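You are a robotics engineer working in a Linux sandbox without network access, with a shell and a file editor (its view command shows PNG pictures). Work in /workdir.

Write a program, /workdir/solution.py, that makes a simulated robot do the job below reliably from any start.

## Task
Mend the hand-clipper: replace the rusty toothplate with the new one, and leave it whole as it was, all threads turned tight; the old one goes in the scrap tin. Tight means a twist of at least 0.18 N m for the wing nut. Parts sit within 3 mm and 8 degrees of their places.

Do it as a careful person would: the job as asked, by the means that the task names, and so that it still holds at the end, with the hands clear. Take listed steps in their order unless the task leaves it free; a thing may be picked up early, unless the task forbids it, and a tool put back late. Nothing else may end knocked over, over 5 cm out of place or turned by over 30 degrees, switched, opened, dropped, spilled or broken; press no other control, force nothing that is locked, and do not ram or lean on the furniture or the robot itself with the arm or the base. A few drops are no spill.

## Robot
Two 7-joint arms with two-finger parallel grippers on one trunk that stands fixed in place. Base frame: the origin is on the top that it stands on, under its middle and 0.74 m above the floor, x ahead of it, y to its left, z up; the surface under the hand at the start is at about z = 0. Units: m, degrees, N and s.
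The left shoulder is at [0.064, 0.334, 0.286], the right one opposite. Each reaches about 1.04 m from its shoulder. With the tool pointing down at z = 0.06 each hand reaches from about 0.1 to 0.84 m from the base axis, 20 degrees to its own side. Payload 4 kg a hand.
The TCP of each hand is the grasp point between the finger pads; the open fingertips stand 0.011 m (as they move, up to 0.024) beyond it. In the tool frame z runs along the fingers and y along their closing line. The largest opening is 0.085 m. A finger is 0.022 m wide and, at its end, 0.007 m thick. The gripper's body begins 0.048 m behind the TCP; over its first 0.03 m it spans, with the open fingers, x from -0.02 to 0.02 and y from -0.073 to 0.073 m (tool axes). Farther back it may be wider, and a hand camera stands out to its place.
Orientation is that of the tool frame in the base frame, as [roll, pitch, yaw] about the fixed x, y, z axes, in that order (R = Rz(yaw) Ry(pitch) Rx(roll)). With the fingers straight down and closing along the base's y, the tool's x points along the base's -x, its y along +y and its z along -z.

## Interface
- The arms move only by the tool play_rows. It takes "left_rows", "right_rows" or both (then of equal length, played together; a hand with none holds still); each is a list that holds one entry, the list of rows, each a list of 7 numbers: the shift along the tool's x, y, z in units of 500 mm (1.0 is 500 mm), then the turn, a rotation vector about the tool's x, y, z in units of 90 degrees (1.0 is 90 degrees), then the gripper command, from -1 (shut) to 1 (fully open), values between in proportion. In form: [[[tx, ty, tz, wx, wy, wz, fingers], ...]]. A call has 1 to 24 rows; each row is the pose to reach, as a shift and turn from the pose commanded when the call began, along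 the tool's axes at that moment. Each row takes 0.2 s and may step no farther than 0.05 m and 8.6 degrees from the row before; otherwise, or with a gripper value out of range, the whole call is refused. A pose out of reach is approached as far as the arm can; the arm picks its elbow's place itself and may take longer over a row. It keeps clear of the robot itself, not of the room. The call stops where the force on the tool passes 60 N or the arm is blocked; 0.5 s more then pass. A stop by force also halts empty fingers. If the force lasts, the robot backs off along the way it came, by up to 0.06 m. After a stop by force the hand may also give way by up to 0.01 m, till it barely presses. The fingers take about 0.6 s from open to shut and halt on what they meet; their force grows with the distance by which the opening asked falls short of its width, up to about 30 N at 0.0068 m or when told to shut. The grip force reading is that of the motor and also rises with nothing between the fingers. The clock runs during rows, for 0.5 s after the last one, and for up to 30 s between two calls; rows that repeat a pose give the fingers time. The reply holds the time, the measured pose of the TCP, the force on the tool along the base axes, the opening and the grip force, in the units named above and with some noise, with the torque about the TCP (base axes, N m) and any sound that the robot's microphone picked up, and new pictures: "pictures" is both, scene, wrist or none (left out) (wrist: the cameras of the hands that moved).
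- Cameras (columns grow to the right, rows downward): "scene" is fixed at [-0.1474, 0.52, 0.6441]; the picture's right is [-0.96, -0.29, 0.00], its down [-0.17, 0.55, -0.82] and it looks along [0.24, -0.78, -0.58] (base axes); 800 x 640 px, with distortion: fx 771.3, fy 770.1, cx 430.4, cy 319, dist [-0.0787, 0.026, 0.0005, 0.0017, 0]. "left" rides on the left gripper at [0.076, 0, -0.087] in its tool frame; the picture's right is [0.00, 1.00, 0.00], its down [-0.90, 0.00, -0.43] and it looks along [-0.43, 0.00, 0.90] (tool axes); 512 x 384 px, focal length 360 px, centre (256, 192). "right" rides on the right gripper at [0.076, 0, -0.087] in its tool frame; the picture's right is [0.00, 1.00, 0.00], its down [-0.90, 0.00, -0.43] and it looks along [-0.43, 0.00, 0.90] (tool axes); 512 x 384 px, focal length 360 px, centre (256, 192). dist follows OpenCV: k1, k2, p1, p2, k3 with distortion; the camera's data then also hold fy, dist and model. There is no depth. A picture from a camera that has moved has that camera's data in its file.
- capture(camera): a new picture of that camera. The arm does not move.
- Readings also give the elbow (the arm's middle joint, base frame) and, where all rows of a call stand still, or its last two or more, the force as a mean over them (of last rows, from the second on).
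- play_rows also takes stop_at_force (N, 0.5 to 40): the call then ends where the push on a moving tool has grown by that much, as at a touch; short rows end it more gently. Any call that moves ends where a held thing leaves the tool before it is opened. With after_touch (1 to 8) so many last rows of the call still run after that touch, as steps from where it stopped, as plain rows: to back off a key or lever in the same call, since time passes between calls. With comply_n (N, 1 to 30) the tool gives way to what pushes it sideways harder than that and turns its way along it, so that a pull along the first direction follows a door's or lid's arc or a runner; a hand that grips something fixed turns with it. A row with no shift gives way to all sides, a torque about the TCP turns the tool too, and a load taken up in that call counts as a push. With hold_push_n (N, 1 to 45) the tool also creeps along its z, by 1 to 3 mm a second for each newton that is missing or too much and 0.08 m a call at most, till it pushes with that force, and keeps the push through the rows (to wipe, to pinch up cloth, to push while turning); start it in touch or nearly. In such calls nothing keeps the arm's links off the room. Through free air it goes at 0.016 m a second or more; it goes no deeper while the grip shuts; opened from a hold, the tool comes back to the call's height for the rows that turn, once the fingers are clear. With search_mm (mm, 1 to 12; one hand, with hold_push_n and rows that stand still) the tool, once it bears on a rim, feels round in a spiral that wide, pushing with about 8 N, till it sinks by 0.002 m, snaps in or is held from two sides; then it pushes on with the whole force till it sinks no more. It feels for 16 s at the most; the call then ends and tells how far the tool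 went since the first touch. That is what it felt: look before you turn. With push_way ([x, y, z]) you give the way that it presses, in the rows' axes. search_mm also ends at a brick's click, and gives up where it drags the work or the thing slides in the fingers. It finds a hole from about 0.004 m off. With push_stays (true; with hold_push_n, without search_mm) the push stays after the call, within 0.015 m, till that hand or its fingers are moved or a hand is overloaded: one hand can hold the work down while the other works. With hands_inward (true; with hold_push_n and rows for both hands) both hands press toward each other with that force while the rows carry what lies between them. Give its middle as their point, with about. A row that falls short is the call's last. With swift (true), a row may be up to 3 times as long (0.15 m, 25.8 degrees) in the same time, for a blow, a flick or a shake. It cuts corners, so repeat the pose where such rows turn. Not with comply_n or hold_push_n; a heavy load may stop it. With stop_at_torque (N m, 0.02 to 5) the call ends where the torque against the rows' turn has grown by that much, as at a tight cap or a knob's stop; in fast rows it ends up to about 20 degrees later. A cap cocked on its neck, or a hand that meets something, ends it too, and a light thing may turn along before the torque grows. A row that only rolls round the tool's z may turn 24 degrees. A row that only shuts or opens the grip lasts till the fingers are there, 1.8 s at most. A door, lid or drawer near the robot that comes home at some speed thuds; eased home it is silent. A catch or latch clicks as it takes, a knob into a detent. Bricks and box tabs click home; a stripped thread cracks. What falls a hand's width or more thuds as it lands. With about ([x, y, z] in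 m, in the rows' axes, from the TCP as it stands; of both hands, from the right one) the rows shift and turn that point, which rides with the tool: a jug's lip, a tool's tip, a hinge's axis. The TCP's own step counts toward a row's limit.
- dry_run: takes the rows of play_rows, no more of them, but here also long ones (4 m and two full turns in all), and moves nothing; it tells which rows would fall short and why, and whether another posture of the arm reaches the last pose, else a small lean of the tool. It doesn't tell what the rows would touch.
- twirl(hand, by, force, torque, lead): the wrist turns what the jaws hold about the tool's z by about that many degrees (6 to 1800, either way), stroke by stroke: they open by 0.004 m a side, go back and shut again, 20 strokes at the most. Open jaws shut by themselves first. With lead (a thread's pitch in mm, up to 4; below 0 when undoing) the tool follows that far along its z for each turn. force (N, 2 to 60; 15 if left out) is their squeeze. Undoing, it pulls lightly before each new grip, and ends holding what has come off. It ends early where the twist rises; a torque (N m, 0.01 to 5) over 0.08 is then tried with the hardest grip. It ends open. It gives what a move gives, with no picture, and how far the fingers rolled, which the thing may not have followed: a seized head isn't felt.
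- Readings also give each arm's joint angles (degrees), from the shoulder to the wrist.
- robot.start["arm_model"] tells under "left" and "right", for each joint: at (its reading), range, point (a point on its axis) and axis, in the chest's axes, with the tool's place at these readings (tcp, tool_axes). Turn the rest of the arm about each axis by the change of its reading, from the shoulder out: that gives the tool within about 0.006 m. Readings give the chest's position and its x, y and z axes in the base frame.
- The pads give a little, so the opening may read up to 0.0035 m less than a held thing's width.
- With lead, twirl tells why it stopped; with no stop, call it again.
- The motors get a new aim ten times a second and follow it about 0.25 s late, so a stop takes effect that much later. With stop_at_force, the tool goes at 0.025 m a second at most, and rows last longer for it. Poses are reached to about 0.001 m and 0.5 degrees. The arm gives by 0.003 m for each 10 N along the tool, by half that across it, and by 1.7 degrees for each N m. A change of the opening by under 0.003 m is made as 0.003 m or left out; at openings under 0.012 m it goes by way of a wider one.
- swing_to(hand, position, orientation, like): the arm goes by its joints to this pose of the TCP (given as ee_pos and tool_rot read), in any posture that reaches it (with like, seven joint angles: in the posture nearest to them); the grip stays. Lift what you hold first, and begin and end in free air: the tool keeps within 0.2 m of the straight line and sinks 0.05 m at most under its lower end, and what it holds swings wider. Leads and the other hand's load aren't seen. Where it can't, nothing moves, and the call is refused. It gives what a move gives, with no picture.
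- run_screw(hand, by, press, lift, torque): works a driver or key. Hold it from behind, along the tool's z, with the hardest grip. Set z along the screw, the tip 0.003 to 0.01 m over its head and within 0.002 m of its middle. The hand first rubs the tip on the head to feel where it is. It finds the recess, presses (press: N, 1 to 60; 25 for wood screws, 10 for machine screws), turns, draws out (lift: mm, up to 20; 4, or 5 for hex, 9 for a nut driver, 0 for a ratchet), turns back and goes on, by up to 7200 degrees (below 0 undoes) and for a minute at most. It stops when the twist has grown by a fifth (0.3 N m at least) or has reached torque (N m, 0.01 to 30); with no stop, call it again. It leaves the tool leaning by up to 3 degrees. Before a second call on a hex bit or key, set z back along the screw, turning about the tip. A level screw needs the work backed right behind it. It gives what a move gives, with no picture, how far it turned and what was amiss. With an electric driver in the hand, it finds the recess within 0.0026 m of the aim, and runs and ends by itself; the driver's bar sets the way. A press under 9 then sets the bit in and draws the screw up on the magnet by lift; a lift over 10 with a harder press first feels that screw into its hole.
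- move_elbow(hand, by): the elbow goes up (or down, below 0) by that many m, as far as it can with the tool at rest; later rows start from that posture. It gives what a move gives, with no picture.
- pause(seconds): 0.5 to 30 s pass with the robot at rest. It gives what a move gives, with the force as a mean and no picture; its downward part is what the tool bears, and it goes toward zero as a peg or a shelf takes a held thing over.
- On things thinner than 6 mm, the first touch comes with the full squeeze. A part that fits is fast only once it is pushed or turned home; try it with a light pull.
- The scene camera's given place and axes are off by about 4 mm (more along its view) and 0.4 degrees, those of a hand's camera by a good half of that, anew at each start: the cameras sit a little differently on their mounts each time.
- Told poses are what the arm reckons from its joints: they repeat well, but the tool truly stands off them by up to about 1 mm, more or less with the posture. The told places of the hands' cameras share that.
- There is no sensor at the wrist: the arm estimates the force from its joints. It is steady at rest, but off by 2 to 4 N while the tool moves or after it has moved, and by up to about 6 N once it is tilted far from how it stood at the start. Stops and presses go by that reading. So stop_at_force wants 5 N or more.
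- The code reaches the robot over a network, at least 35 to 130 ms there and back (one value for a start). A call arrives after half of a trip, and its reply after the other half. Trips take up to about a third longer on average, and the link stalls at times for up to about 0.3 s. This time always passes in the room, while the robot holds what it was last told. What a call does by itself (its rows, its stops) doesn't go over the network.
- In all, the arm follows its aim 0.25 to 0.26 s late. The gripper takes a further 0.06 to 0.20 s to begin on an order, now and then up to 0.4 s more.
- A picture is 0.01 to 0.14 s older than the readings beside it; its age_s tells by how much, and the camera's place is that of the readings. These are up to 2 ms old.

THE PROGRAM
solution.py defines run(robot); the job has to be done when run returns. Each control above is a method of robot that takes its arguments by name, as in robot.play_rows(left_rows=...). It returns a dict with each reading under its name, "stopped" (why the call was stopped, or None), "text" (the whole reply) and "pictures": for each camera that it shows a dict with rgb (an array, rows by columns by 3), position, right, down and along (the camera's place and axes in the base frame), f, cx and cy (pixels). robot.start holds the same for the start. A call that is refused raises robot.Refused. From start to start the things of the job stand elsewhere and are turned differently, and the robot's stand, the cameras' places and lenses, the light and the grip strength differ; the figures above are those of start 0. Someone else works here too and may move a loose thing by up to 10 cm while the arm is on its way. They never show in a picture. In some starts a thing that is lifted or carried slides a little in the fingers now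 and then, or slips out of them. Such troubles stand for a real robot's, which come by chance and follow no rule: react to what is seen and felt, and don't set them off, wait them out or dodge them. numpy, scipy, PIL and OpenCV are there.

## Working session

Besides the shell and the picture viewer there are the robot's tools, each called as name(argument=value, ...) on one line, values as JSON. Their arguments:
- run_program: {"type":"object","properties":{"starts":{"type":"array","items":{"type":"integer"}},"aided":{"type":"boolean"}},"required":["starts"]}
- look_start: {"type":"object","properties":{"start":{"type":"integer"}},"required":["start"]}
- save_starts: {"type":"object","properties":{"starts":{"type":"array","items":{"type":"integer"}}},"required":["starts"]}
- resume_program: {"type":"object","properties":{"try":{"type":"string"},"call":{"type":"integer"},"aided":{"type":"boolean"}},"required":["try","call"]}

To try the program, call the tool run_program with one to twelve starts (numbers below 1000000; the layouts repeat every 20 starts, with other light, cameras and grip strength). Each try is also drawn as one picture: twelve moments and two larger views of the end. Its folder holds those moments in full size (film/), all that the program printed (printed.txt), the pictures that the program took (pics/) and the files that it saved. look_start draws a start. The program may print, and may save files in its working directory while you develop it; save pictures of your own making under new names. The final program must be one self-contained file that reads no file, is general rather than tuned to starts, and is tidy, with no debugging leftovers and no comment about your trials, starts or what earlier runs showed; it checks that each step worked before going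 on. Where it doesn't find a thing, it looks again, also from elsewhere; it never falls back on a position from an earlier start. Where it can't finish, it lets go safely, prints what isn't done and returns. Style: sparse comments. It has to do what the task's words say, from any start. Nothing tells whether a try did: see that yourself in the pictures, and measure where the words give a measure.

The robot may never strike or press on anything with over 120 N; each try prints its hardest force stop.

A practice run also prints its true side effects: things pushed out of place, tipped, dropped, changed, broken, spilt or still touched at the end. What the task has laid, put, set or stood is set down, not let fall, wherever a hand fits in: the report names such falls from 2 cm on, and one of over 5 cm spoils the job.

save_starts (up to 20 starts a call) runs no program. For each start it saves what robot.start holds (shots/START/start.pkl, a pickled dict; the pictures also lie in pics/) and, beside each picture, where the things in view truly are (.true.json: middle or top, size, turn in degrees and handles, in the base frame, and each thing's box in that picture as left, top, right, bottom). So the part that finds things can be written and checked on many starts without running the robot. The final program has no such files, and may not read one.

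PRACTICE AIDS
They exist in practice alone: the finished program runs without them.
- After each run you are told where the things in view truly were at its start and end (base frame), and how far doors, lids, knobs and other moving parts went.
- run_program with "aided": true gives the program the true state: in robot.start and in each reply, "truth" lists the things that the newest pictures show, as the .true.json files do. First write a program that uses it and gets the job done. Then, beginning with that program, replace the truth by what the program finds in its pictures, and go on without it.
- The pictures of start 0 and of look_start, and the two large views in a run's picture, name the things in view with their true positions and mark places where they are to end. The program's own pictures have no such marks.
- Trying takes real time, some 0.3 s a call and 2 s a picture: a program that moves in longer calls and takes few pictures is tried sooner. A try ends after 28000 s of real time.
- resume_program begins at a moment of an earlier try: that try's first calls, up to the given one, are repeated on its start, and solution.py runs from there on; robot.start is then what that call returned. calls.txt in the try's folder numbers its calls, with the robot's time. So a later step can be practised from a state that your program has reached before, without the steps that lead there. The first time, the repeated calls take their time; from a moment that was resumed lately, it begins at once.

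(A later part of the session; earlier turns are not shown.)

```bash
cd /workdir; cat src/c_models.py src/d_arm.py
```

```text
def bore(x, y, r, z0, z1):
    return [circle(x, y, z1, r, 16), circle(x, y, z0, r, 16)[::-1]]


def slab(half, y0, y1, z0, z1):
    return box(-half, half, y0, y1, z0, z1)


# The clipper's parts are drawn as assembled: origin on the table under the stud, y toward the teeth.
STUD_TOP, PIN_TOP = 78.0, 41.0
BLOCK = Shape(
    [slab(54.5, -143.8, 49.5, 0, 30), slab(24.1, -28.1, 24.7, 30, 35), slab(24.1, 23, 36.1, 30, 34.3),
     *pair(box(22.2, 43.8, -25.9, 1.9, 30, 37)), box(18, 43.8, -111.7, -94.2, 30, 41.5), box(-43.8, -18, -111.7, -94.2, 30, 35),
     cylinder(0, 0, 2.9, 35, STUD_TOP, 12), *pair(cylinder(14, 16.8, 1.8, 35, PIN_TOP, 8)), cylinder(-9.9, -19.3, 1.8, 35, PIN_TOP, 8)],
    [circle(x, y, 30.3, 3.7, 16) for x in (-46, 46) for y in (38, -132)] + [circle(x, -12, 38.6, 3.8, 16) for x in (-34, 34)], step=2.5)
PLATE = Shape(
    [slab(21.1, 9.1, 24.9, 35, 37.7), slab(21.1, 24.9, 33.5, 35, 37.3), slab(5.7, 13.4, 23.3, 37.7, 49)],
    bore(14, 16.8, 2.8, 35, 37.7) + bore(-14, 16.8, 2.8, 35, 37.7))
HANDLE = Shape(
    [cylinder(0, 0, 9.2, 35, 40.8), slab(8, 4.5, 12.4, 38.5, 40.8), box(-16.9, 3.1, -34.2, -7.8, 35, 40.8),
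     box(-16.9, -13.4, -26.1, -15.5, 40.8, 51.4),
     *rod([(-9.6, -31), (-16.9, -54.5), (-25.9, -80), (-30.9, -105.2), (-30.1, -127.4), (-25.9, -141.8)], 40.4, 4.45, 5.4),
     *rod([(-26, -70.3), (-34.8, -67.6), (-42.1, -58.4)], 40.9, 2.3)],
    bore(0, 0, 3.3, 35, 40.8) + bore(-10, -19.3, 2.6, 35, 40.8))
LEVER = Shape(
    [cylinder(0, 0, 10.1, 41.5, 47.9), *pair(box(7.2, 10.5, 3, 22.3, 41.5, 47.9)), box(-12.3, 16.6, -29.5, -8.2, 41.5, 44.5),
     slab(10.5, -13.5, -11.4, 44.5, 49), slab(10.5, -29.7, -27.5, 44.5, 49), box(13, 17.1, -26.1, -15.2, 44.5, 51.4),
     *rod([(11.6, -30), (19.2, -54.5), (28.2, -80), (33.1, -105.1), (32, -126.9), (28.1, -140)], 46.9, 4.45, 5.4)],
    bore(0, 0, 3.3, 41.5, 47.9))
SPRING = Shape([cylinder(0, 0, 5.3, -11.3, 11.3, 16)[:, ::-1] + (0, -20.5, 50.5)])
SPRING.sharp[:] = False  # it is seen by its outline alone
COVER = Shape(
    [slab(21.5, -30, 26.9, 57.7, 62), *pair(box(18.8, 21.5, -30, 26.9, 40, 57.7)), slab(18.8, 24.5, 26.9, 40, 57.7), cylinder(0, 0, 8, 48, 57.7)],
    bore(0, 0, 3.5, 48, 62) + [np.array([(-7, 14.3, 62), (7, 14.3, 62), (0, 23.8, 62)])])
WASHER = Shape([cylinder(0, 0, 10.2, 62, 69.8)], bore(0, 0, 3, 62, 69.8))
WING = [(6, 71.8), (13.7, 76), (16.1, 84.7), (15.6, 88.6), (9.1, 87.1), (6.2, 78.9)]
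NUT = Shape([cylinder(0, 0, 7.2, 70, 78.9), *pair(np.array([(x, y, z) for x, z in WING for y in (-2, 2)]))], bore(0, 0, 3.1, 70, 78.9))
CLIPPER = Shape(BLOCK.solids[:6] + COVER.solids[:1] + HANDLE.solids[4:9] + LEVER.solids[7:], step=6)
TIN = Shape([slab(53, -41, 41, 0, 4), *pair(box(50, 55, -42.5, 42.5, 0, 24)), *pair(slab(55, 38, 42.5, 0, 24), 1)], step=4)


DOWN = np.diag([-1.0, 1.0, -1.0])
SHOULDERS = {'left': np.array([60.0, 330.0, 286.0]), 'right': np.array([60.0, -330.0, 286.0])}
UPPER_ARM, FOREARM, HAND = 420.8, 314.4, 309.5
LENS, GAZE = np.array([76.0, 0.0, -87.0]), 25.5


class Trouble(Exception):
    """A step went wrong, and may be tried again."""


class Slipped(Trouble):
    pass


def tool_pose(p, yaw, tilt=0.0):
    """Fingers down; at yaw 0 they close along y with the camera toward -x. Tilt lowers the camera's side."""
    return pose(p, turn(UP * yaw) @ DOWN @ turn([0, -tilt, 0]))


def view_pose(target, yaw, distance, slant=GAZE):
    """The tool pose whose camera looks at the target, that many degrees off the vertical."""
    T = tool_pose((0, 0, 0), yaw, slant - GAZE)
    return pose(target - apply(T, LENS + turn([0, -GAZE, 0]) @ UP * distance), T)


def lean(T):
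    return rotvec(align(-UP, T[:3, 2]))


def heading(T):
    return yaw_of(turn(-lean(T)) @ T[:3, :3] @ DOWN)


def headed(T, yaw):
    return pose(T[:3, 3], turn(lean(T)) @ turn(UP * yaw) @ DOWN)


def bearing(v):
    return np.degrees(np.arctan2(v[1], v[0]))


def posture(T):
    """The left arm with its elbow up: mm left to the ends of its reach, wrist roll, and elbow and wrist points."""
    shoulder, wrist = SHOULDERS['left'], apply(T, (0, 0, -HAND))
    line = wrist - shoulder
    d = np.clip(norm(line), 120, UPPER_ARM + FOREARM - 1)
    across = unit(np.cross(UP, line))
    elbow = shoulder + UPPER_ARM * turn(-across * np.degrees(np.arccos((UPPER_ARM ** 2 + d * d - FOREARM ** 2) / (2 * UPPER_ARM * d)))) @ unit(line)
    bend = np.cross(wrist - elbow, T[:3, 2])
    bend = unit(bend * np.sign(bend @ across) + 20 * across)
    roll = wrap(180 + np.degrees(np.arctan2(np.cross(bend, T[:3, 1]) @ T[:3, 2], bend @ T[:3, 1])))
    room = min(norm(line) - 245, 722 - norm(line), norm(line[:2]) - 150, 5 * (112 - angle(wrist - elbow, T[:3, 2])))
    return room, roll, elbow, wrist


def between(A, B, spin, shares):
    a, b, yaw = lean(A), lean(B), heading(A)
    return [pose(A[:3, 3] + (B[:3, 3] - A[:3, 3]) * s, turn(a + (b - a) * s) @ turn(UP * (yaw + spin * s)) @ DOWN) for s in shares]


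def strides(A, B, spin, pace):
    n = int(np.ceil(max(norm(B[:3, 3] - A[:3, 3]) / pace, (abs(spin) + norm(lean(B) - lean(A))) / 8, 1)))
    return between(A, B, spin, np.arange(1, n + 1) / n)


class Arm:
    def __init__(self, robot, side):
        self.robot, self.side, self.mount = robot, side, np.eye(4)
        self.read(robot.start)
        self.aim, self.opening = self.tool.copy(), self.width
        self.lens = inv(self.tool) @ camera_pose(robot.start['pictures'][side])

    def read(self, reply):
        def get(key):
            return np.array(reply[f'{self.side}_{key}'], float)
        self.tool = pose(get('ee_pos') * 1000, Rotation.from_euler('xyz', get('tool_rot'), degrees=True).as_matrix())
        self.width, self.joints = float(get('gripper_width')) * 1000, get('joint angles')
        self.force, self.torque, self.elbow = get('contact_force'), get('ft_torque'), get('elbow') * 1000
        self.reply = reply

    @property
    def place(self):
        return self.tool

    def rows(self, poses, openings):
        steps = [inv(self.aim) @ T for T in poses]
        return {self.side + '_rows': [[[float(v) for v in (*S[:3, 3] / 500, *rotvec(S) / 90, np.clip(w / 42.5 - 1, -1, 1))]
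                                       for S, w in zip(steps, openings)]]}

    def play(self, poses, openings=None, **options):
        """Returns None when the rows ran to their end, else 'touch', 'short' or 'blocked'."""
        openings = openings or [self.opening] * len(poses)
        for i in range(0, len(poses), 24):
            part = poses[i:i + 24]
            self.read(self.robot.play_rows(**self.rows(part, openings[i:i + 24]), **options))
            stopped, self.opening = self.reply['stopped'] or '', openings[i:i + 24][-1]
            if "row's line" in stopped:
                line = [T for A, B in zip([self.aim] + part, part) for T in between(A, B, wrap(heading(B) - heading(A)), np.linspace(0, 1, 11))]
                self.aim = min(line, key=lambda T: norm((T - self.tool)[:3] * (50, 50, 50, 1)))
                return 'touch'
            if stopped or 'out of reach' in self.reply['text']:
                self.aim = self.tool.copy()
                if 'left the tool' in stopped:
                    raise Slipped('it slipped out of the fingers')
                return 'touch' if 'asked' in stopped else 'blocked' if stopped else 'short'
            self.aim = part[-1].copy()
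        return None

    def spin(self, T):
        """The turn about the vertical to T that the wrist's range allows."""
        least = wrap(heading(T) - heading(self.aim))
        (_, now, _, wrist), (_, then, _, goal) = posture(self.aim), posture(T)
        now += 360 * round((self.joints[6] - now) / 360)
        now += wrap(bearing(goal - SHOULDERS['left']) - bearing(wrist - SHOULDERS['left']))
        rolls = {s: then + 360 * round((now - s - then) / 360) for s in (least, least - 360, least + 360)}
        return min(rolls, key=lambda s: abs(s) + 25 * max(abs(rolls[s]) - 175, 0))

    def move(self, T, opening=None, pace=40, spin=None, hold=0, **options):
        poses = strides(self.aim, T, wrap(heading(T) - heading(self.aim)) if spin is None else spin, pace)
        poses += poses[-1:] * hold
        return self.play(poses, None if opening is None else [opening] * len(poses), **options)

    def grip(self, opening):
        self.play([self.aim], [opening])

    def shuts_on(self, width):
        for _ in range(3):
            if not self.opening and abs(self.width - width + 0.7) < 3:
                return True
            self.grip(0)
        return False

    def miss(self, T, point):
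        return apply(T, point) - apply(self.tool, point)

    def settle(self, T, point=(0, 0, 0), within=0.4, tries=4):
        """Takes out the arm's steady error at a point of the tool. Fails where something holds the tool off."""
        for _ in range(tries):
            error = inv(self.aim) @ self.tool
            if norm(error[:3, 3]) > 2.4 and norm(self.force) > 6.5:
                return False
            if np.abs(self.miss(T, point)).max() <= within and norm(rotvec(inv(T) @ self.tool)) < 0.45:
                break
            self.aim = self.aim @ pose(0.7 * error[:3, 3], turn(0.7 * rotvec(error)))
            self.move(T, hold=1)
        return True

    def twist(self):
        """The torque about the vertical, as a mean at rest."""
        readings = []
        for _ in range(3):
            self.read(self.robot.pause(seconds=0.5))
            readings.append(self.torque[2])
        return np.mean(readings)

    def raise_elbow(self):
        self.read(self.robot.move_elbow(hand=self.side, by=0.3))

    def askew(self):
        """Whether the arm has left the posture that the plans reckon with."""
        _, roll, elbow, _ = posture(self.tool)
        return norm(self.elbow - elbow) > 140 or abs(wrap(self.joints[6] - roll)) > 70

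    def swing(self, T, like):
        orientation = Rotation.from_matrix(T[:3, :3]).as_euler('xyz', degrees=True).tolist()
        self.read(self.robot.swing_to(hand=self.side, position=(T[:3, 3] / 1000).tolist(), orientation=orientation, like=[float(a) for a in like]))
        self.aim = T

    def picture(self):
        data = self.robot.capture(camera=self.side)['pictures'][self.side]
        self.tool = camera_pose(data) @ inv(self.lens)
        picture = Picture(data, self.tool, self.width)
        picture.place(self.mount)
        return picture
```

```bash
cd /workdir; cat src/e_bench.py src/f1_parts.py src/f2_move.py
```

```text
POLE = np.array([(0, 0, 110), (-54, 0, 310), (-215, 0, 900)], float)
ROBOT = [cylinder(0, 0, 52, 0, 90), box(-110, 77, -32, 32, 90, 112), *(np.vstack([circle(*a, 22), circle(*b, 22)]) for a, b in zip(POLE, POLE[1:])),
         cylinder(60, 330, 58, 0, 900), cylinder(60, -330, 66, 0, 900)]
BODY = Shape([cylinder(0, 0, 46, z - 30, z, 16) for z in range(-68, -310, -40)] + [box(40, 97, -49, 49, -117, -70)], step=8).points


def hand_points(opening):
    return np.vstack([hand_shape(opening).points, BODY])


def strain(T):
    """Zero where the left arm holds this pose with ease; more near its limits, the trunk or the other arm, or with a straight wrist."""
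    room, roll, elbow, wrist = posture(T)
    forearm = elbow + np.linspace(0, 1, 12)[:, None] * (wrist - elbow)
    gap = norm(np.cross(forearm - POLE[0], unit(POLE[2] - POLE[0])), axis=1).min()
    bend = np.cross(unit(wrist - elbow), T[:3, 2]) @ unit(np.cross(UP, wrist - SHOULDERS['left']))
    crowding = max(100 - gap, 0) + max(170 - norm((wrist - SHOULDERS['right'])[:2]), 0)
    return max(25 - room, 0) + 40 * max(-12 - room, 0) + max(abs(roll) - 165, 0) + crowding + 60 * max(0.3 - bend, 0) * (T[2, 2] > -0.94)


def uplifted(T, z):
    """T raised toward the height z, as far as the left arm reaches."""
    least = min(posture(T)[0], 0)
    while T[2, 3] < z - 0.1 and posture(raised(T, 5))[0] > least:
        T = raised(T, min(z - T[2, 3], 5))
    return T


class Bench:
    """A map of the table: how high whatever stands on it may reach."""
    CELL, CORNER, SIZE, TALL = 3.0, np.array([-160.0, -560.0]), (300, 380), 300.0

    def __init__(self, pictures):
        tints = np.vstack([p.tint[::4, ::4].reshape(-1, 3) for p in pictures])
        self.wood = np.median(tints[tints[:, 0] > np.percentile(tints[:, 0], [10, 85]).mean()], 0)
        self.free, self.known = np.zeros((int(self.TALL) // 10, *self.SIZE), bool), np.zeros(self.SIZE, bool)
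        self.centres = np.dstack([*np.indices(self.SIZE) * self.CELL + self.CORNER[:, None, None], np.zeros(self.SIZE)])
        for picture in pictures:
            self.carve(picture)
        self.explain(ROBOT[:4], np.eye(4))

    def wooden(self, picture):
        warm, purple, light = np.moveaxis(picture.tint - self.wood, 2, 0)
        return (warm > -0.2) & (warm < 0.3) & (np.abs(purple) < 0.11) & (light > -0.9)

    def red(self, picture):
        warm, purple, _ = np.moveaxis(picture.tint - self.wood, 2, 0)
        return (warm > 0.1) & (purple > 0.4)

    def rusty(self, picture):
        warm, purple, _ = np.moveaxis(picture.tint - self.wood, 2, 0)
        return (warm > 0.2) & (purple > 0.08) & (warm - purple > -0.05)

    def brassy(self, picture):
        warm, purple, _ = np.moveaxis(picture.tint - self.wood, 2, 0)
        return (warm > 0.25) & (purple < -0.25)

    def blueness(self, picture):
        return cv2.morphologyEx(np.clip(self.wood[0] - picture.tint[..., 0], 0, 1).astype(np.float32), cv2.MORPH_CLOSE, np.ones((5, 5), np.uint8))

    def blue(self, picture):
        return self.blueness(picture) > 0.8

    def carve(self, picture, low=()):
        """Wherever the camera sees the bare top, the way there is free; so is the air over low solids that stand clear of all else."""
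        bare = cv2.morphologyEx(self.wooden(picture).astype(np.uint8), cv2.MORPH_OPEN, np.ones((5, 5), np.uint8))
        _, labels, stats, _ = cv2.connectedComponentsWithStats(bare)
        hand, wide_hand = (picture.cover(hand_solids(picture.width), picture.tool, grow) for grow in (2, 8))
        top = (bare > 0) & (stats[:, cv2.CC_STAT_AREA] > 0.06 * bare.size)[labels] & ~hand
        near, labels = picture.cover(low, np.eye(4), 8), cv2.connectedComponents((~top & ~wide_hand).astype(np.uint8))[1]
        alone = (np.bincount(labels.ravel(), near.ravel()) > 0.9 * np.bincount(labels.ravel()))[labels] & near & ~wide_hand
        masks = [cv2.copyMakeBorder(cv2.medianBlur(m.astype(np.uint8), 5)[1:-1, 1:-1], 1, 1, 1, 1, cv2.BORDER_CONSTANT) for m in (top, top | alone)]
        for z in range(0, int(min(self.TALL, picture.eye[2] - 60)), 10):
            self.free[z // 10] |= picture.sample(masks[z >= 90], picture.project(self.centres + UP * z)) > 0
        self.level()

    def level(self):
        """Builds up from the table what may be solid: a thing may lean, but nothing floats."""
        layer = foot = ~(self.free[0] | self.known)
        self.heights = np.zeros(self.SIZE, np.float32)
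        for k, free in enumerate(self.free):
            layer = (self.widen(layer.astype(np.uint8), 6) > 0) & foot & ~free
            self.heights[layer] = 10 * (k + 1)

    def cells(self, points):
        return np.clip(((points[..., :2] - self.CORNER) / self.CELL).round().astype(int), 0, np.array(self.SIZE) - 1)

    def at(self, relief, points):
        i = self.cells(points)
        return relief[i[..., 0], i[..., 1]]

    def tops(self, solids):
        tops = np.zeros(self.SIZE, np.float32)
        for solid in sorted(solids, key=lambda s: s[:, 2].max()):
            cv2.fillConvexPoly(tops, cv2.convexHull(self.cells(solid)[:, ::-1].astype(np.int32)), float(solid[:, 2].max()))
        return tops

    def widen(self, relief, margin):
        return cv2.dilate(relief, cv2.getStructuringElement(cv2.MORPH_ELLIPSE, (2 * round(margin / self.CELL) + 1,) * 2))

    def explain(self, solids, T):
        """A thing of known shape stands here, and is kept track of by itself from now on."""
        self.known |= self.widen(self.tops([apply(T, s) for s in solids]), 12) > 0
        self.level()

    def relief(self, things, margin):
        return self.widen(np.maximum(self.heights, self.tops(ROBOT + [apply(T, s) for shape, T in things for s in shape.solids])), margin)

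    def clearance(self, relief, points):
        return (points[..., 2] - self.at(relief, points)).min()

    def odd(self, picture, z, grow=0):
        """Pixels that show something low other than the bare top."""
        mask = cv2.dilate((~self.wooden(picture)).astype(np.uint8), np.ones((2 * grow + 1,) * 2, np.uint8)) > 0
        low = self.at(cv2.dilate(cv2.erode(self.heights, np.ones((5, 5), np.uint8)), np.ones((9, 9), np.uint8)), picture.spots(z)) < z + 110
        return mask & low & ~picture.cover(hand_solids(picture.width), picture.tool, 3)


class Pinch:
    """A way to take a part: where the fingertips go, at which yaws, the part's width there, the opening for it, and the room under the tips."""

    def __init__(self, tip, yaws, width, opening, room=0):
        self.tip, self.yaws, self.width, self.opening, self.room = np.array(tip, float), yaws, width, opening, room

    def grip(self, yaw, tilt=0):
        corner = 10 * abs(np.sin(np.radians(tilt)))
        return tool_pose(self.tip + UP * max(corner - self.room, 0), yaw, tilt) @ flat(0, 0, -finger_reach(self.width))


class Part:
    """entry: how far over its seat its hole meets the stud or pins. pinches: for when it stands upright, the usual one first.
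    others: for when it has fallen (on a long part, from its middle to its tail). turns, rolls: turns about z and x that leave it the same.
    play: by how much it may sit turned. bias: how far forward it is best seated."""

    def __init__(self, name, shape, entry, pinches, others, turns=(0,), rolls=(0,), play=6, bias=0.0):
        self.name, self.shape, self.entry, self.turns, self.rolls, self.play, self.bias = name, shape, entry, turns, rolls, play, bias
        self.pinches, self.others = [Pinch(*p) for p in pinches], [Pinch(*p) for p in others]
        self.usual = self.pinches[0]
        self.pinch, self.held, self.carrier, self.offset = self.usual, shape, None, None
        self.fitted = self.faulty = self.lost = self.astray = self.slid = False
        self.failures = self.searches = self.fumbles = 0
        self.long, self.withdrawal = shape.radius > 60, flat(0, 0, -1.2 * shape.radius)

    @property
    def place(self):
        return self.offset if self.carrier is None else self.carrier.place @ self.offset

    @property
    def middle(self):
        return apply(self.place, self.shape.middle)

    def set(self, place, carrier=None):
        self.carrier, self.offset = carrier, place if carrier is None else inv(carrier.place) @ place

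    def grips(self):
        """Ways to take it as it lies: how awkward each is, its pinch, and the tool's pose on the part."""
        if self.fitted:
            yield from ((0, self.usual, self.usual.grip(yaw)) for yaw in self.usual.yaws)
            return
        for pinch in self.pinches:
            for yaw, tilt in itertools.product(pinch.yaws, (0, -12, 12, -22, 22, -32, 32, -42)):
                yield abs(tilt) + 20 * (bool(tilt) or pinch is not self.usual), pinch, pinch.grip(yaw, tilt)
        for k, pinch in enumerate(self.others):
            if self.long:
                tip, way = apply(self.place, pinch.tip), bearing(self.place[:3, :3] @ turn(UP * pinch.yaws[0])[:, 0])
                for yaw, tilt in itertools.product((way, way + 180), range(-36, 37, 12)):
                    yield 70 + 30 * k + abs(tilt), pinch, inv(self.place) @ tool_pose(tip, yaw, tilt) @ flat(0, 0, 3 - finger_reach(pinch.width))
                continue
            for yaw, tilt, side, depth in itertools.product(pinch.yaws, range(-180, 180, 12), (-8, -4, 0, 4, 8), (2, 4, 7)):
                shallow = 7 - min(depth, 11 - abs(side))
                yield 48 + 2 * shallow ** 2, pinch, tool_pose(pinch.tip, yaw, tilt) @ flat(side, 0, depth - finger_reach(pinch.width))

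    def attitudes(self):
        """The ways it may lean, the likeliest first."""
        tilts, downs = (15, 30, 163) if self.long else (25, 110, 55, 85, 145), []
        leans = [turn(turn(UP * way) @ (tilt, 0, 0)) @ -UP for tilt in tilts for way in range(0, 360, 45)]
        for down in [-UP] + self.shape.rests() + leans:
            if all(angle(turn(UP * yaw) @ down, other) > 10 for yaw in self.turns for other in downs):
                downs.append(down)
        return [pose(R=align(down, -UP)) for down in downs]

    def righted(self, grip, pinch):
        """The most upright pose in which it can be laid down with this grip, by a hand at yaw 0. A long part is laid level."""
        hand = apply(grip, hand_points(pinch.opening))
        poses = [lying(self.shape, tool_pose((0, 0, 0), 0, tilt) @ inv(grip)) for tilt in range(-55, 45, 5)]
        T = min(poses, key=lambda T: (abs(90 - angle(T[:3, 1], UP)) if self.long else tilt_of(T)) + 30 * max(-1.5 - apply(T, hand)[:, 2].min(), 0))
        return T if tilt_of(T) > 10 else lying(self.shape, flat(0, 0, 0, yaw_of(T)))

    def overturned(self):
        """Whether it is a long part, held by its middle, that would not come to lie upright."""
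        return self.long and self.pinch is self.others[0] and tilt_of(self.righted(inv(self.offset), self.pinch)) > 50

    def turned(self, yaw, roll=0):
        return about(self.shape.middle, turn(UP * yaw) @ turn([roll, 0, 0]))

    def sits(self, T, seat, high=2.0):
        off = inv(seat) @ T
        gap, yaw = apply(off, self.shape.middle) - self.shape.middle, min(abs(wrap(yaw_of(off) - t)) for t in self.turns)
        return norm(gap[:2]) < 2.7 and abs(gap[2]) < high and tilt_of(off) < 7 and yaw < self.play


def lying(shape, T, z=0.0):
    return raised(T, z - apply(T, shape.corners)[:, 2].min())


def centred(shape, T, spot):
    return flat(*(spot - apply(T, shape.middle))[:2]) @ T


def toothplate(name):
    return Part(name, PLATE, 6, [((0, 18.4, 40.5), (270, 90), 11.6, 24), ((0, 18.4, 40.5), (0, 180), 10.1, 22)],
                [((0, 20, 36.4), (90, 270), 42.2, 56), ((0, 21.3, 36.4), (0, 180), 24.4, 38)], bias=1.0)


LOOSE = 19  # a loose thing may have been moved anywhere
HOME = tool_pose((350, 50, 430), 60), (44, 20, 0, 60, 0, 100, posture(tool_pose((350, 50, 430), 60))[1])
SURVEY = [(380, 0, 400, 0, -15), (400, 230, 400, 30, -15), (350, 200, 400, 180, 0), (330, 20, 400, 180, -5),
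          (450, -110, 370, 180, -12), (365, -180, 370, 180, -12), (300, -130, 400, 180, -10), (240, -120, 400, 90, -22)]


class Mover:
    """Knows the things on the bench, and steers the left hand between them."""

    def __init__(self, robot):
        self.arm, self.idle = Arm(robot, 'left'), Arm(robot, 'right')
        every = range(0, 360, 30)
        self.nut = Part('wing nut', NUT, 8, [((0, 0, 72.5), (0, 180), 14, 45)],
                        [((0, 0, 84.5), (90, 270), 34.3, 47), ((0, 0, 74.5), (0, 180), 14, 28)], (0, 180), play=180)
        self.washer = Part('washer', WASHER, 16, [((0, 0, 63.4), every, 20, 34)], [((0, 0, 65.9), every, 20, 30)], every, (0, 180), play=180)
        self.cover = Part('head cover', COVER, 30, [((0, 0, 50), (90, 270), 42.8, 57)],
                          [((0, 0, 53), (90, 270), 42.8, 57), ((0, -1.5, 58), (0, 180), 56.9, 72)], bias=0.5)
        self.spring = Part('spring', SPRING, 7, [((0, -20.5, 52.3), (90, 270), 24, 33, 6)],
                           [((0, -20.5, 50.5), (0, 180), 12, 24), ((0, -20.5, 50.5), (90, 270), 24, 33)], (0, 180), range(0, 360, 5), play=10)
        self.lever = Part('finger lever', LEVER, 36.5, [((17.2, -48, 42.9), (287.3,), 9.3, 20)],
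                          [((x, y, 46.9), (yaw,), 9.3, 18) for x, y, yaw in ((17.2, -48, 287.3), (30.6, -92, 281), (32.5, -116, 267))])
        self.handle = Part('thumb handle', HANDLE, 43, [((-14.5, -47, 36.5), (252.7,), 9.3, 20)],
                           [((x, y, 40.4), (yaw,), 9.3, 18) for x, y, yaw in ((-14.5, -47, 252.7), (-28.3, -92, 259), (-30.5, -116, 272))],
                           bias=-0.7)
        self.old, self.new = toothplate('rusty toothplate'), toothplate('new toothplate')
        self.parts = [self.nut, self.washer, self.cover, self.lever, self.spring, self.handle, self.old, self.new]
        self.bench = self.block = self.tin = self.rest = None
        self.tours = 0

    def kin(self, part):
        return [part] + [p for p in self.parts if p.carrier is part]

    def cargo(self):
        return [q for p in self.parts if p.carrier is self.arm for q in self.kin(p)]

    def things(self, *skip):
        things = [(BLOCK, self.block), (TIN, self.tin)] + [(p.shape, p.place) for p in self.parts if p not in skip and not p.lost]
        return [(shape, T) for shape, T in things if T is not None and shape not in skip]

    def body(self, opening):
        """Points of the hand and of what it holds, in the tool's frame."""
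        return np.vstack([hand_points(opening)] + [apply(inv(self.arm.tool) @ p.place, p.shape.points) for p in self.cargo()])

    def go(self, T, opening=None, **options):
        if self.arm.move(T, opening, **options):
            raise Trouble('the arm did not get where it was sent')

    def limber(self):
        """Brings the elbow up, and the whole arm back to its usual posture if need be."""
        arm = self.arm
        arm.raise_elbow()
        if arm.askew():
            for z in (200, 300, 400):
                if arm.move(raised(arm.aim, max(z - arm.aim[2, 3], 0))) and abs(arm.joints[6]) > 170:
                    arm.move(headed(arm.aim, heading(arm.aim) + 60 * np.sign(arm.joints[6])), stop_at_force=10)
                arm.raise_elbow()
            if arm.askew() and arm.aim[2, 3] > 150:
                arm.swing(*HOME)

    def routes(self, T):
        """Ways to T as a first pose and legs with their turns: straight, or ever higher, turning on the way or at one point of it."""
        start, spin = self.arm.aim, self.arm.spin(T)
        yield start, [(T, spin)]
        for z in np.arange(max(start[2, 3], T[2, 3]), 430, 14):
            A, B = uplifted(start, z), uplifted(T, z)
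            yield A, [(B, spin)]
            for via in (A, B, tool_pose((320, 0, z), 0), tool_pose(B[:3, 3], 0)):
                yield A, [(headed(via, heading(A)), 0), (headed(via, heading(B)), spin), (B, 0)]

    def route(self, T, relief, body):
        """The first free way to T that stays within reach, else the first free one."""
        room, best = min(posture(self.arm.aim)[0], posture(T)[0], 0) - 10, None
        for first, legs in self.routes(T):
            spans = [(A, B, spin) for A, (B, spin) in zip([first] + [B for B, _ in legs], legs)]
            poses = [P for span in spans for P in between(*span, np.linspace(0, 1, 30))]
            if all(self.bench.clearance(relief, apply(P, body)) > 8 for P in poses):
                if all(posture(P)[0] > room for P in poses):
                    return spans
                best = best or spans
        return best

    def travel(self, T, opening=None):
        arm, body = self.arm, self.body(opening or self.arm.width)
        for margin in (12, 6):
            relief = np.maximum(self.bench.relief(self.things(*self.cargo()), margin), LOOSE)
            if spans := self.route(T, relief, body):
                break
        else:
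            self.edge_away()
            raise Trouble('there is no free way')
        first = spans[0][0]
        if self.cargo():
            return self.carry([first] + [P for span in spans for P in strides(*span, 25)], T, relief, body)
        if first[2, 3] > arm.aim[2, 3] + 1:
            self.go(first)
        if opening and opening < arm.opening:
            arm.grip(opening)
        for _, B, spin in spans + [(None, T, 0)]:
            if not np.allclose(B, arm.aim, atol=0.01):
                self.go(B, opening, spin=spin)

    def edge_away(self):
        """A guarded step sideways, into more room."""
        relief, body = self.bench.relief(self.things(*self.cargo()), 18), self.body(85)
        steps = [pose(turn(UP * way) @ (40, 0, 0)) @ self.arm.aim for way in range(0, 360, 30)]
        self.arm.move(min(steps, key=lambda T: self.hardship(T, relief, body) + norm((T - HOME[0])[:2, 3]) / 4), pace=5, stop_at_force=8)

    def carry(self, route, T, relief, body):
        """Follows a free route as low as the things under it allow, since the load may slip."""
        ends = self.arm.aim[2, 3], T[2, 3]
        lows = [raised(P, max(14 - self.bench.clearance(relief, apply(P, body)), min(ends) - P[2, 3])) for P in route]
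        needs = np.array([ends[0], *((low if posture(low)[0] > -10 else P)[2, 3] for low, P in zip(lows, route)), ends[1]])
        ramps = 30 * np.maximum(np.abs(np.arange(len(needs)) - np.arange(1, len(route) + 1)[:, None]) - 1, 0)
        route = [raised(P, min(z - P[2, 3], 0)) for P, z in zip(route, (needs - ramps).max(1))]
        if self.arm.play(strides(self.arm.aim, route[0], 0, 40) + route[1:] + strides(route[-1], T, 0, 40)):
            raise Trouble('the arm did not get where it was sent')

    def overlap(self, T, relief, body, gap=0.5):
        return 20 * np.clip(gap - self.bench.clearance(relief, apply(T, body)), 0, 50)

    def hardship(self, T, relief, body, gap=0.5):
        return strain(T) + self.overlap(T, relief, body, gap)

    def hover(self, T, least, openings=(None,)):
        """Goes to the lowest roomy place over T, or behind it."""
        relief = self.bench.relief(self.things(*self.cargo()), 12)
        for height in range(least, 300, 15):
            for S, opening in itertools.product((raised(T, height), T @ flat(0, 0, -height)), openings):
                if self.bench.clearance(relief, apply(S, self.body(opening or self.arm.width))) > 8:
                    return self.travel(S, opening)
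        raise Trouble('there is no room for the hand')

    def view(self, target, distance, yaw=None, taken=()):
        """A picture of the target, from the handiest side or from about that yaw, and unlike those already taken."""
        relief, body = self.bench.relief(self.things(*self.cargo()), 18), self.body(85)
        yaw = heading(self.arm.aim) if yaw is None else yaw
        options = [(abs(wrap(y - yaw)) / 4 + abs(slant - GAZE) + far / 2, view_pose(target, y, distance + far, slant))
                   for y in range(0, 360, 15) for slant in (GAZE, 12, 0, 38, 50) for far in (0, 50, 120)]
        options = [(cost + sum(3 * max(22 - angle(apply(T, LENS) - target, p.eye - target), 0) for p in taken), T) for cost, T in options]
        T = min(options, key=lambda o: o[0] + 3 * self.hardship(o[1], relief, body, 12))[1]
        self.travel(T, None if self.cargo() else 85)
        return self.arm.picture()

    def tour(self):
        arm, pictures, shift = self.arm, [], (0, 30, -30)[self.tours % 3]
        self.tours += 1
        if self.bench:
            self.travel(tool_pose((380, 0, 400), heading(arm.aim)))
        for x, y, z, yaw, tilt in SURVEY:
            T = tool_pose((x + shift, y - shift, z), yaw, tilt)
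            arm.move(T, None if self.cargo() else 85, spin=arm.spin(T))
            arm.raise_elbow()
            pictures.append(arm.picture())
        return pictures
```

```bash
cd /workdir; cat src/f3_find.py
```

```text
LEVEL, FREE = (3, 3, 0, 0, 0, 5), (3, 3, 3, 6, 6, 6)


class Finder(Mover):
    """Finds the things in the hand camera's pictures."""
    surveyed = False

    def screens(self, part):
        """The other things that may hide some of this one."""
        return [(s, T) for s, T in self.things(part) if norm(apply(T, s.middle) - part.middle) < s.radius + part.shape.radius + 40]

    def showing(self, part, picture):
        """The spring's outline shows best by its colour."""
        return picture.painted(self.bench.blueness(picture)) if part is self.spring else picture

    def miss(self, part, why):
        part.lost = True
        raise Trouble(f'the {part.name} {why}')

    def find_tin(self, pictures, least=0.3):
        fits = []
        for picture in pictures:
            mask = ndimage.binary_fill_holes(self.bench.red(picture) | self.bench.rusty(picture))
            mask = cv2.erode(mask.astype(np.uint8), np.ones((21, 21), np.uint8)) > 0
            fits += [fit(TIN, T, [picture], (8, 8, 0, 0, 0, 8), others=[(p.shape, p.place) for p in self.cargo()]) + (score,)
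                     for score, T in sweep(TIN, np.eye(4), picture, mask, 2, 180)]
        T, score, _ = max(fits, key=lambda f: f[1] + f[2], default=(None, 0, 0))
        if score > least:
            self.tin = T
            self.bench.explain(TIN.solids, T)
        return score > least

    def find_clipper(self, pictures):
        for picture in pictures:
            mask = cv2.morphologyEx(self.bench.odd(picture, 31, 12).astype(np.uint8), cv2.MORPH_CLOSE, np.ones((61, 61), np.uint8))
            for _, T in sweep(CLIPPER, np.eye(4), picture, ndimage.binary_fill_holes(mask), 3):
                T, score = fit(CLIPPER, T, [picture], (8, 8, 0, 0, 0, 8))
                if score > 0.5:
                    self.block = T
                    self.bench.explain(BLOCK.solids, T)
                    return True
        return False

    def survey(self):
        arm, idle = self.arm, self.idle
        idle.move(raised(idle.aim, max(340 - idle.aim[2, 3], 0)))
        now = bearing(idle.aim[:3, 3] - SHOULDERS['right'])
        for way in (now, -80):
            idle.move(tool_pose(SHOULDERS['right'] + turn(UP * way) @ (300, 0, 114), heading(idle.aim) + way - now))
        idle.raise_elbow()
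        self.rest = idle.aim, idle.joints
        arm.move(uplifted(arm.aim, 340))
        pictures = self.tour()
        self.bench = Bench(pictures)
        if not (self.find_clipper(pictures[::-1]) and self.find_tin(pictures)):
            raise Trouble('the clipper or the tin is not to be seen')
        for part in self.parts[:-1]:
            part.set(self.block)
        close = [self.view(apply(self.block, (0, -15, 40)), 215, yaw_of(self.block) + yaw) for yaw in (90, 0, 180, 255)]
        arm.mount, self.block = calibrate(BLOCK, self.block, close + pictures, (COVER, HANDLE, LEVER, PLATE, WASHER, NUT))
        for part in self.parts[:-1]:
            part.set(self.block)
            part.fitted = True
        self.spring.set(self.block, self.lever)
        self.find_tin(pictures)
        self.chart(close + pictures, self.new)
        self.new.lost = not self.search(self.new, pictures)
        self.surveyed = True

    def chart(self, pictures, sought):
        for picture in pictures:
            self.bench.carve(picture, [apply(T, solid) for shape, T in self.things(sought, *self.cargo()) for solid in shape.solids])

    def strange(self, part, picture):
        """Pixels of low things other than the known ones."""
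        if part is self.spring:
            return self.bench.blue(picture) & self.bench.odd(picture, 8)
        mask = self.bench.odd(picture, 8, 2) & (self.bench.at(self.bench.widen(self.bench.heights, 15), picture.spots(8)) < 130)
        for shape, T in self.things(*self.kin(part)):
            mask &= ~picture.cover(shape.solids, T, 0)
        return mask

    def search(self, part, pictures):
        """Looks all over these pictures for a part that stands on the table."""
        shape = part.shape
        fits = [fit(shape, T, [p], LEVEL) for p in pictures for _, T in sweep(shape, lying(shape, np.eye(4)), p, self.strange(part, p), 5)]
        fits = sorted([f for f in fits if f[1] > 0.45], key=lambda f: -f[1])[:8]
        fits = [fit(shape, T, pictures, LEVEL, others=self.things(part)) for T, _ in fits]
        T, score = max(fits, key=lambda f: f[1], default=(None, 0))
        if score > 0.3:
            part.set(T)
            self.bench.explain(shape.solids, T)
        return score > 0.3

    def spot(self, part, picture):
        """Looks for a part round its last known place."""
        guesses, slack, picture = [part.place], LEVEL, self.showing(part, picture)
        if not (part.fitted or part.astray):
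            mask = picture.cover([part.shape.middle + box(-10, 10, -10, 10, -1, 1)], part.place, 0)
            guesses += [T for _, T in sweep(part.shape, part.place, picture, mask, 6, 360 // len(part.turns))]
        elif part.fitted and part is self.nut:
            guesses, slack = [self.block @ flat(0, 0, z, yaw) for z in (0, 2.5, 5, 7.5) for yaw in range(0, 180, 15)], (0.1, 0.1, 2, 0, 0, 8)
        T, score = max((fit(part.shape, T, [picture], slack, others=self.screens(part)) for T in guesses), key=lambda f: f[1])
        seen = self.hued(part, T, [picture]) if part is self.spring else score > (0.25 if part.astray else 0.3 if part is self.old else 0.4)
        if seen:
            part.set(T, part.carrier)
        return seen

    def blobs(self, part, pictures, last):
        """Where these pictures show something that is not on the map, the nearest to the last place first."""
        found = []
        for picture in pictures:
            mask = self.strange(part, picture) & ~picture.cover(ROBOT, np.eye(4), 0)
            mask = cv2.erode(mask.astype(np.uint8), np.ones((3, 3) if part is self.spring else (9, 9), np.uint8))
            _, _, stats, middles = cv2.connectedComponentsWithStats(mask)
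            for area, pixel in zip(stats[1:, cv2.CC_STAT_AREA], middles[1:]):
                spot = picture.ground(pixel, 8)
                if 50 < area * picture.scale(spot) ** 2 < 5000 and norm(spot - picture.eye) < 700 and all(norm(spot - s) > 30 for s in found):
                    found.append(spot)
        return sorted((s for s in found if part.place is None or not self.bench.at(self.bench.heights, s)), key=lambda s: norm(s - last))

    def leads(self, part):
        """Places worth a close look, and how far round each to look."""
        last, reach = self.block[:3, 3] if part.place is None else part.middle, 15 + part.shape.radius
        last = np.array([*last[:2], min(last[2], 20)])
        for spot in self.blobs(part, [self.view(last, 360)], last)[:1]:
            if norm(spot - last) < 150:
                yield spot, reach
        yield last, 130
        for spot in self.blobs(part, self.tour(), last)[:5]:
            yield spot, reach
        yield apply(self.block, (0, -45, 30)), 130
        yield self.tin[:3, 3], 80

    def hued(self, part, T, pictures):
        """Whether these pictures show the part's colour there."""
        shape, middle = part.shape, apply(T, part.shape.middle)

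        def area(hue):
            return max(hue(p)[p.cover(shape.solids, T, 0)].sum() * p.scale(middle) ** 2 for p in pictures)
        if part is self.spring:
            points = apply(T, np.vstack([shape.middle + (shape.corners - shape.middle) * share for share in (0.3, 0.55, 0.8)]))
            pixels = [p.project(points[p.sees(points, self.things(part))]).round().astype(int) for p in pictures]
            return any(self.bench.blue(p)[u[:, 1], u[:, 0]].sum() > max(0.55 * len(u), 5) for p, u in zip(pictures, pixels))
        if part is self.washer:
            return area(self.bench.brassy) > 60
        return shape is not PLATE or (area(self.bench.rusty) > 130) == (part is self.old)

    def plausible(self, part, T, pictures):
        """It lies neither in the table nor in another thing. The edge of something bulky may look like a long part."""
        inner = apply(T, part.shape.inner)
        buried = inner[:, 2] < -1
        for shape, S in self.things(*self.kin(part)):
            buried |= shape.depth(apply(inv(S), inner)) > 0.5
        bulk = self.bench.at(cv2.morphologyEx(self.bench.heights, cv2.MORPH_OPEN, np.ones((7, 7), np.uint8)), inner) > 0
        return buried.mean() < 0.12 and not (part.long and bulk.mean() > 0.25) and self.hued(part, T, pictures)

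    def discern(self, part, target, reach, pictures):
        """The pose near the target, however the part leans and whatever it lies on, that best fits these pictures, and its score."""
        shape, others, shown = part.shape, self.things(*self.kin(part)), [self.showing(part, p) for p in pictures]
        under = self.bench.tops([apply(T, s) for other, T in others for s in other.solids])
        odd = self.bench.blue(pictures[0]) if part is self.spring else self.bench.odd(pictures[0], 8, 6)
        if part is self.old:
            odd &= ndimage.binary_dilation(self.bench.rusty(pictures[0]), iterations=5)
        masks = {}
        for z in (0, 32, 58):
            spots = pictures[0].spots(z + 6)
            borne = self.bench.at(under, spots) < 25 if z == 0 else self.bench.at(self.bench.widen(under, 9), spots) > z - 12
            masks[z] = odd & borne & (norm((spots - target)[..., :2], axis=2) < reach)
        attitudes, best = part.attitudes(), (None, 0.0)

        def fitted(guesses):
            fits = [fit(shape, T, shown, FREE, others=others) for T in guesses]
            return sorted((f for f in fits if f[1] > 0.15 and self.plausible(part, f[0], pictures)), key=lambda f: -f[1])
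        for some in (attitudes[:1], attitudes[1:6], attitudes[6:14], attitudes[14:]):
            rough = [fit(shape, T, shown[:1], FREE) for attitude in some for z, mask in masks.items()
                     for _, T in sweep(shape, lying(shape, attitude, z), shown[0], mask, 4, stride=3)]
            for found in fitted(triangulate(shape, T, shown) for T, score in rough if score > 0.27)[:3]:
                while (better := fitted(variants(shape, found[0], shown, 8))) and better[0][1] > found[1] + 0.005:
                    found = better[0]
                best = max(best, found, key=lambda f: f[1])
                if best[1] > (0.42 if part.sits(best[0], self.block) else 0.47 if part.long else 0.55):
                    return best
        return best

    def recover(self, part):
        """Finds a part that has been moved or has fallen, and how it lies."""
        for target, reach in self.leads(part):
            yaw, way, pictures = heading(self.arm.aim), np.sign(self.arm.joints[6]) or 1, []
            for swing in (0, 65, 130):
                pictures.append(self.view(target, 225, yaw + way * swing, pictures))
            if norm(target - self.tin[:3, 3]) < 130:
                self.find_tin(pictures, 0.45)
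            self.chart(pictures, part)
            if part is self.spring:
                pictures.sort(key=lambda p: -self.strange(part, p).sum())
            T, score = self.discern(part, target, reach, pictures)
            if score > (0.33 if part in (self.spring, self.old) else 0.4):
                break
        else:
            part.searches += 1
            raise Trouble(f'the {part.name} is not to be seen')
        shape, part.searches = part.shape, 0
        if part.fumbles and norm(apply(T, shape.middle) - part.middle) > 25:
            part.fumbles = 0
        T = min((T @ part.turned(0, roll) for roll in part.rolls), key=tilt_of)
        low = apply(T, shape.corners)[:, 2].min()
        standing = tilt_of(T) < (25 if part is self.spring else 8) and low < 2.5
        if standing:
            T = centred(shape, lying(shape, flat(0, 0, 0, yaw_of(T))), apply(T, shape.middle))
            T = fit(shape, T, [self.showing(part, p) for p in pictures], LEVEL, others=self.things(*self.kin(part)))[0]
        part.set(lying(shape, T) if low < 2 else raised(T, -0.8))
        self.bench.explain(shape.solids, part.place)
        part.fitted = part.sits(part.place, self.lever.place if part is self.spring else self.block, 10 if part is self.nut else 2)
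        part.lost, part.faulty, part.astray = False, False, not (standing or part.fitted)
        if part is self.spring and part.fitted:
            part.set(self.lever.place, self.lever)
        elif part.fitted:
            part.set(centred(shape, flat(0, 0, 0, yaw_of(T)), part.middle))
        if part is self.lever and not self.sprung(pictures):
            self.spring.lost = True

    def sprung(self, pictures):
        """Whether the spring, if it is thought to ride in the lever, is seen there. It may have slid along its trough."""
        spring, lever = self.spring, self.lever
        if spring.carrier is not lever:
            return True
        shown, others = [self.showing(spring, p) for p in pictures], self.things(spring)
        T, score = max((fit(SPRING, lever.place @ flat(x, 0), shown, (3, 0.7, 0.7, 0, 0, 0), lever.place, others) for x in (0, -4, -8, -12)),
                       key=lambda f: f[1])
        out = -(inv(lever.place) @ T)[0, 3]
        spring.fitted = score > 0.2 and self.hued(spring, T, pictures) and not (lever.fitted and out > 2.7)
        spring.faulty = spring.fitted and not lever.fitted and out > 1.3
        spring.set(T if spring.faulty else lever.place, lever if spring.fitted else None)
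        return spring.fitted
```

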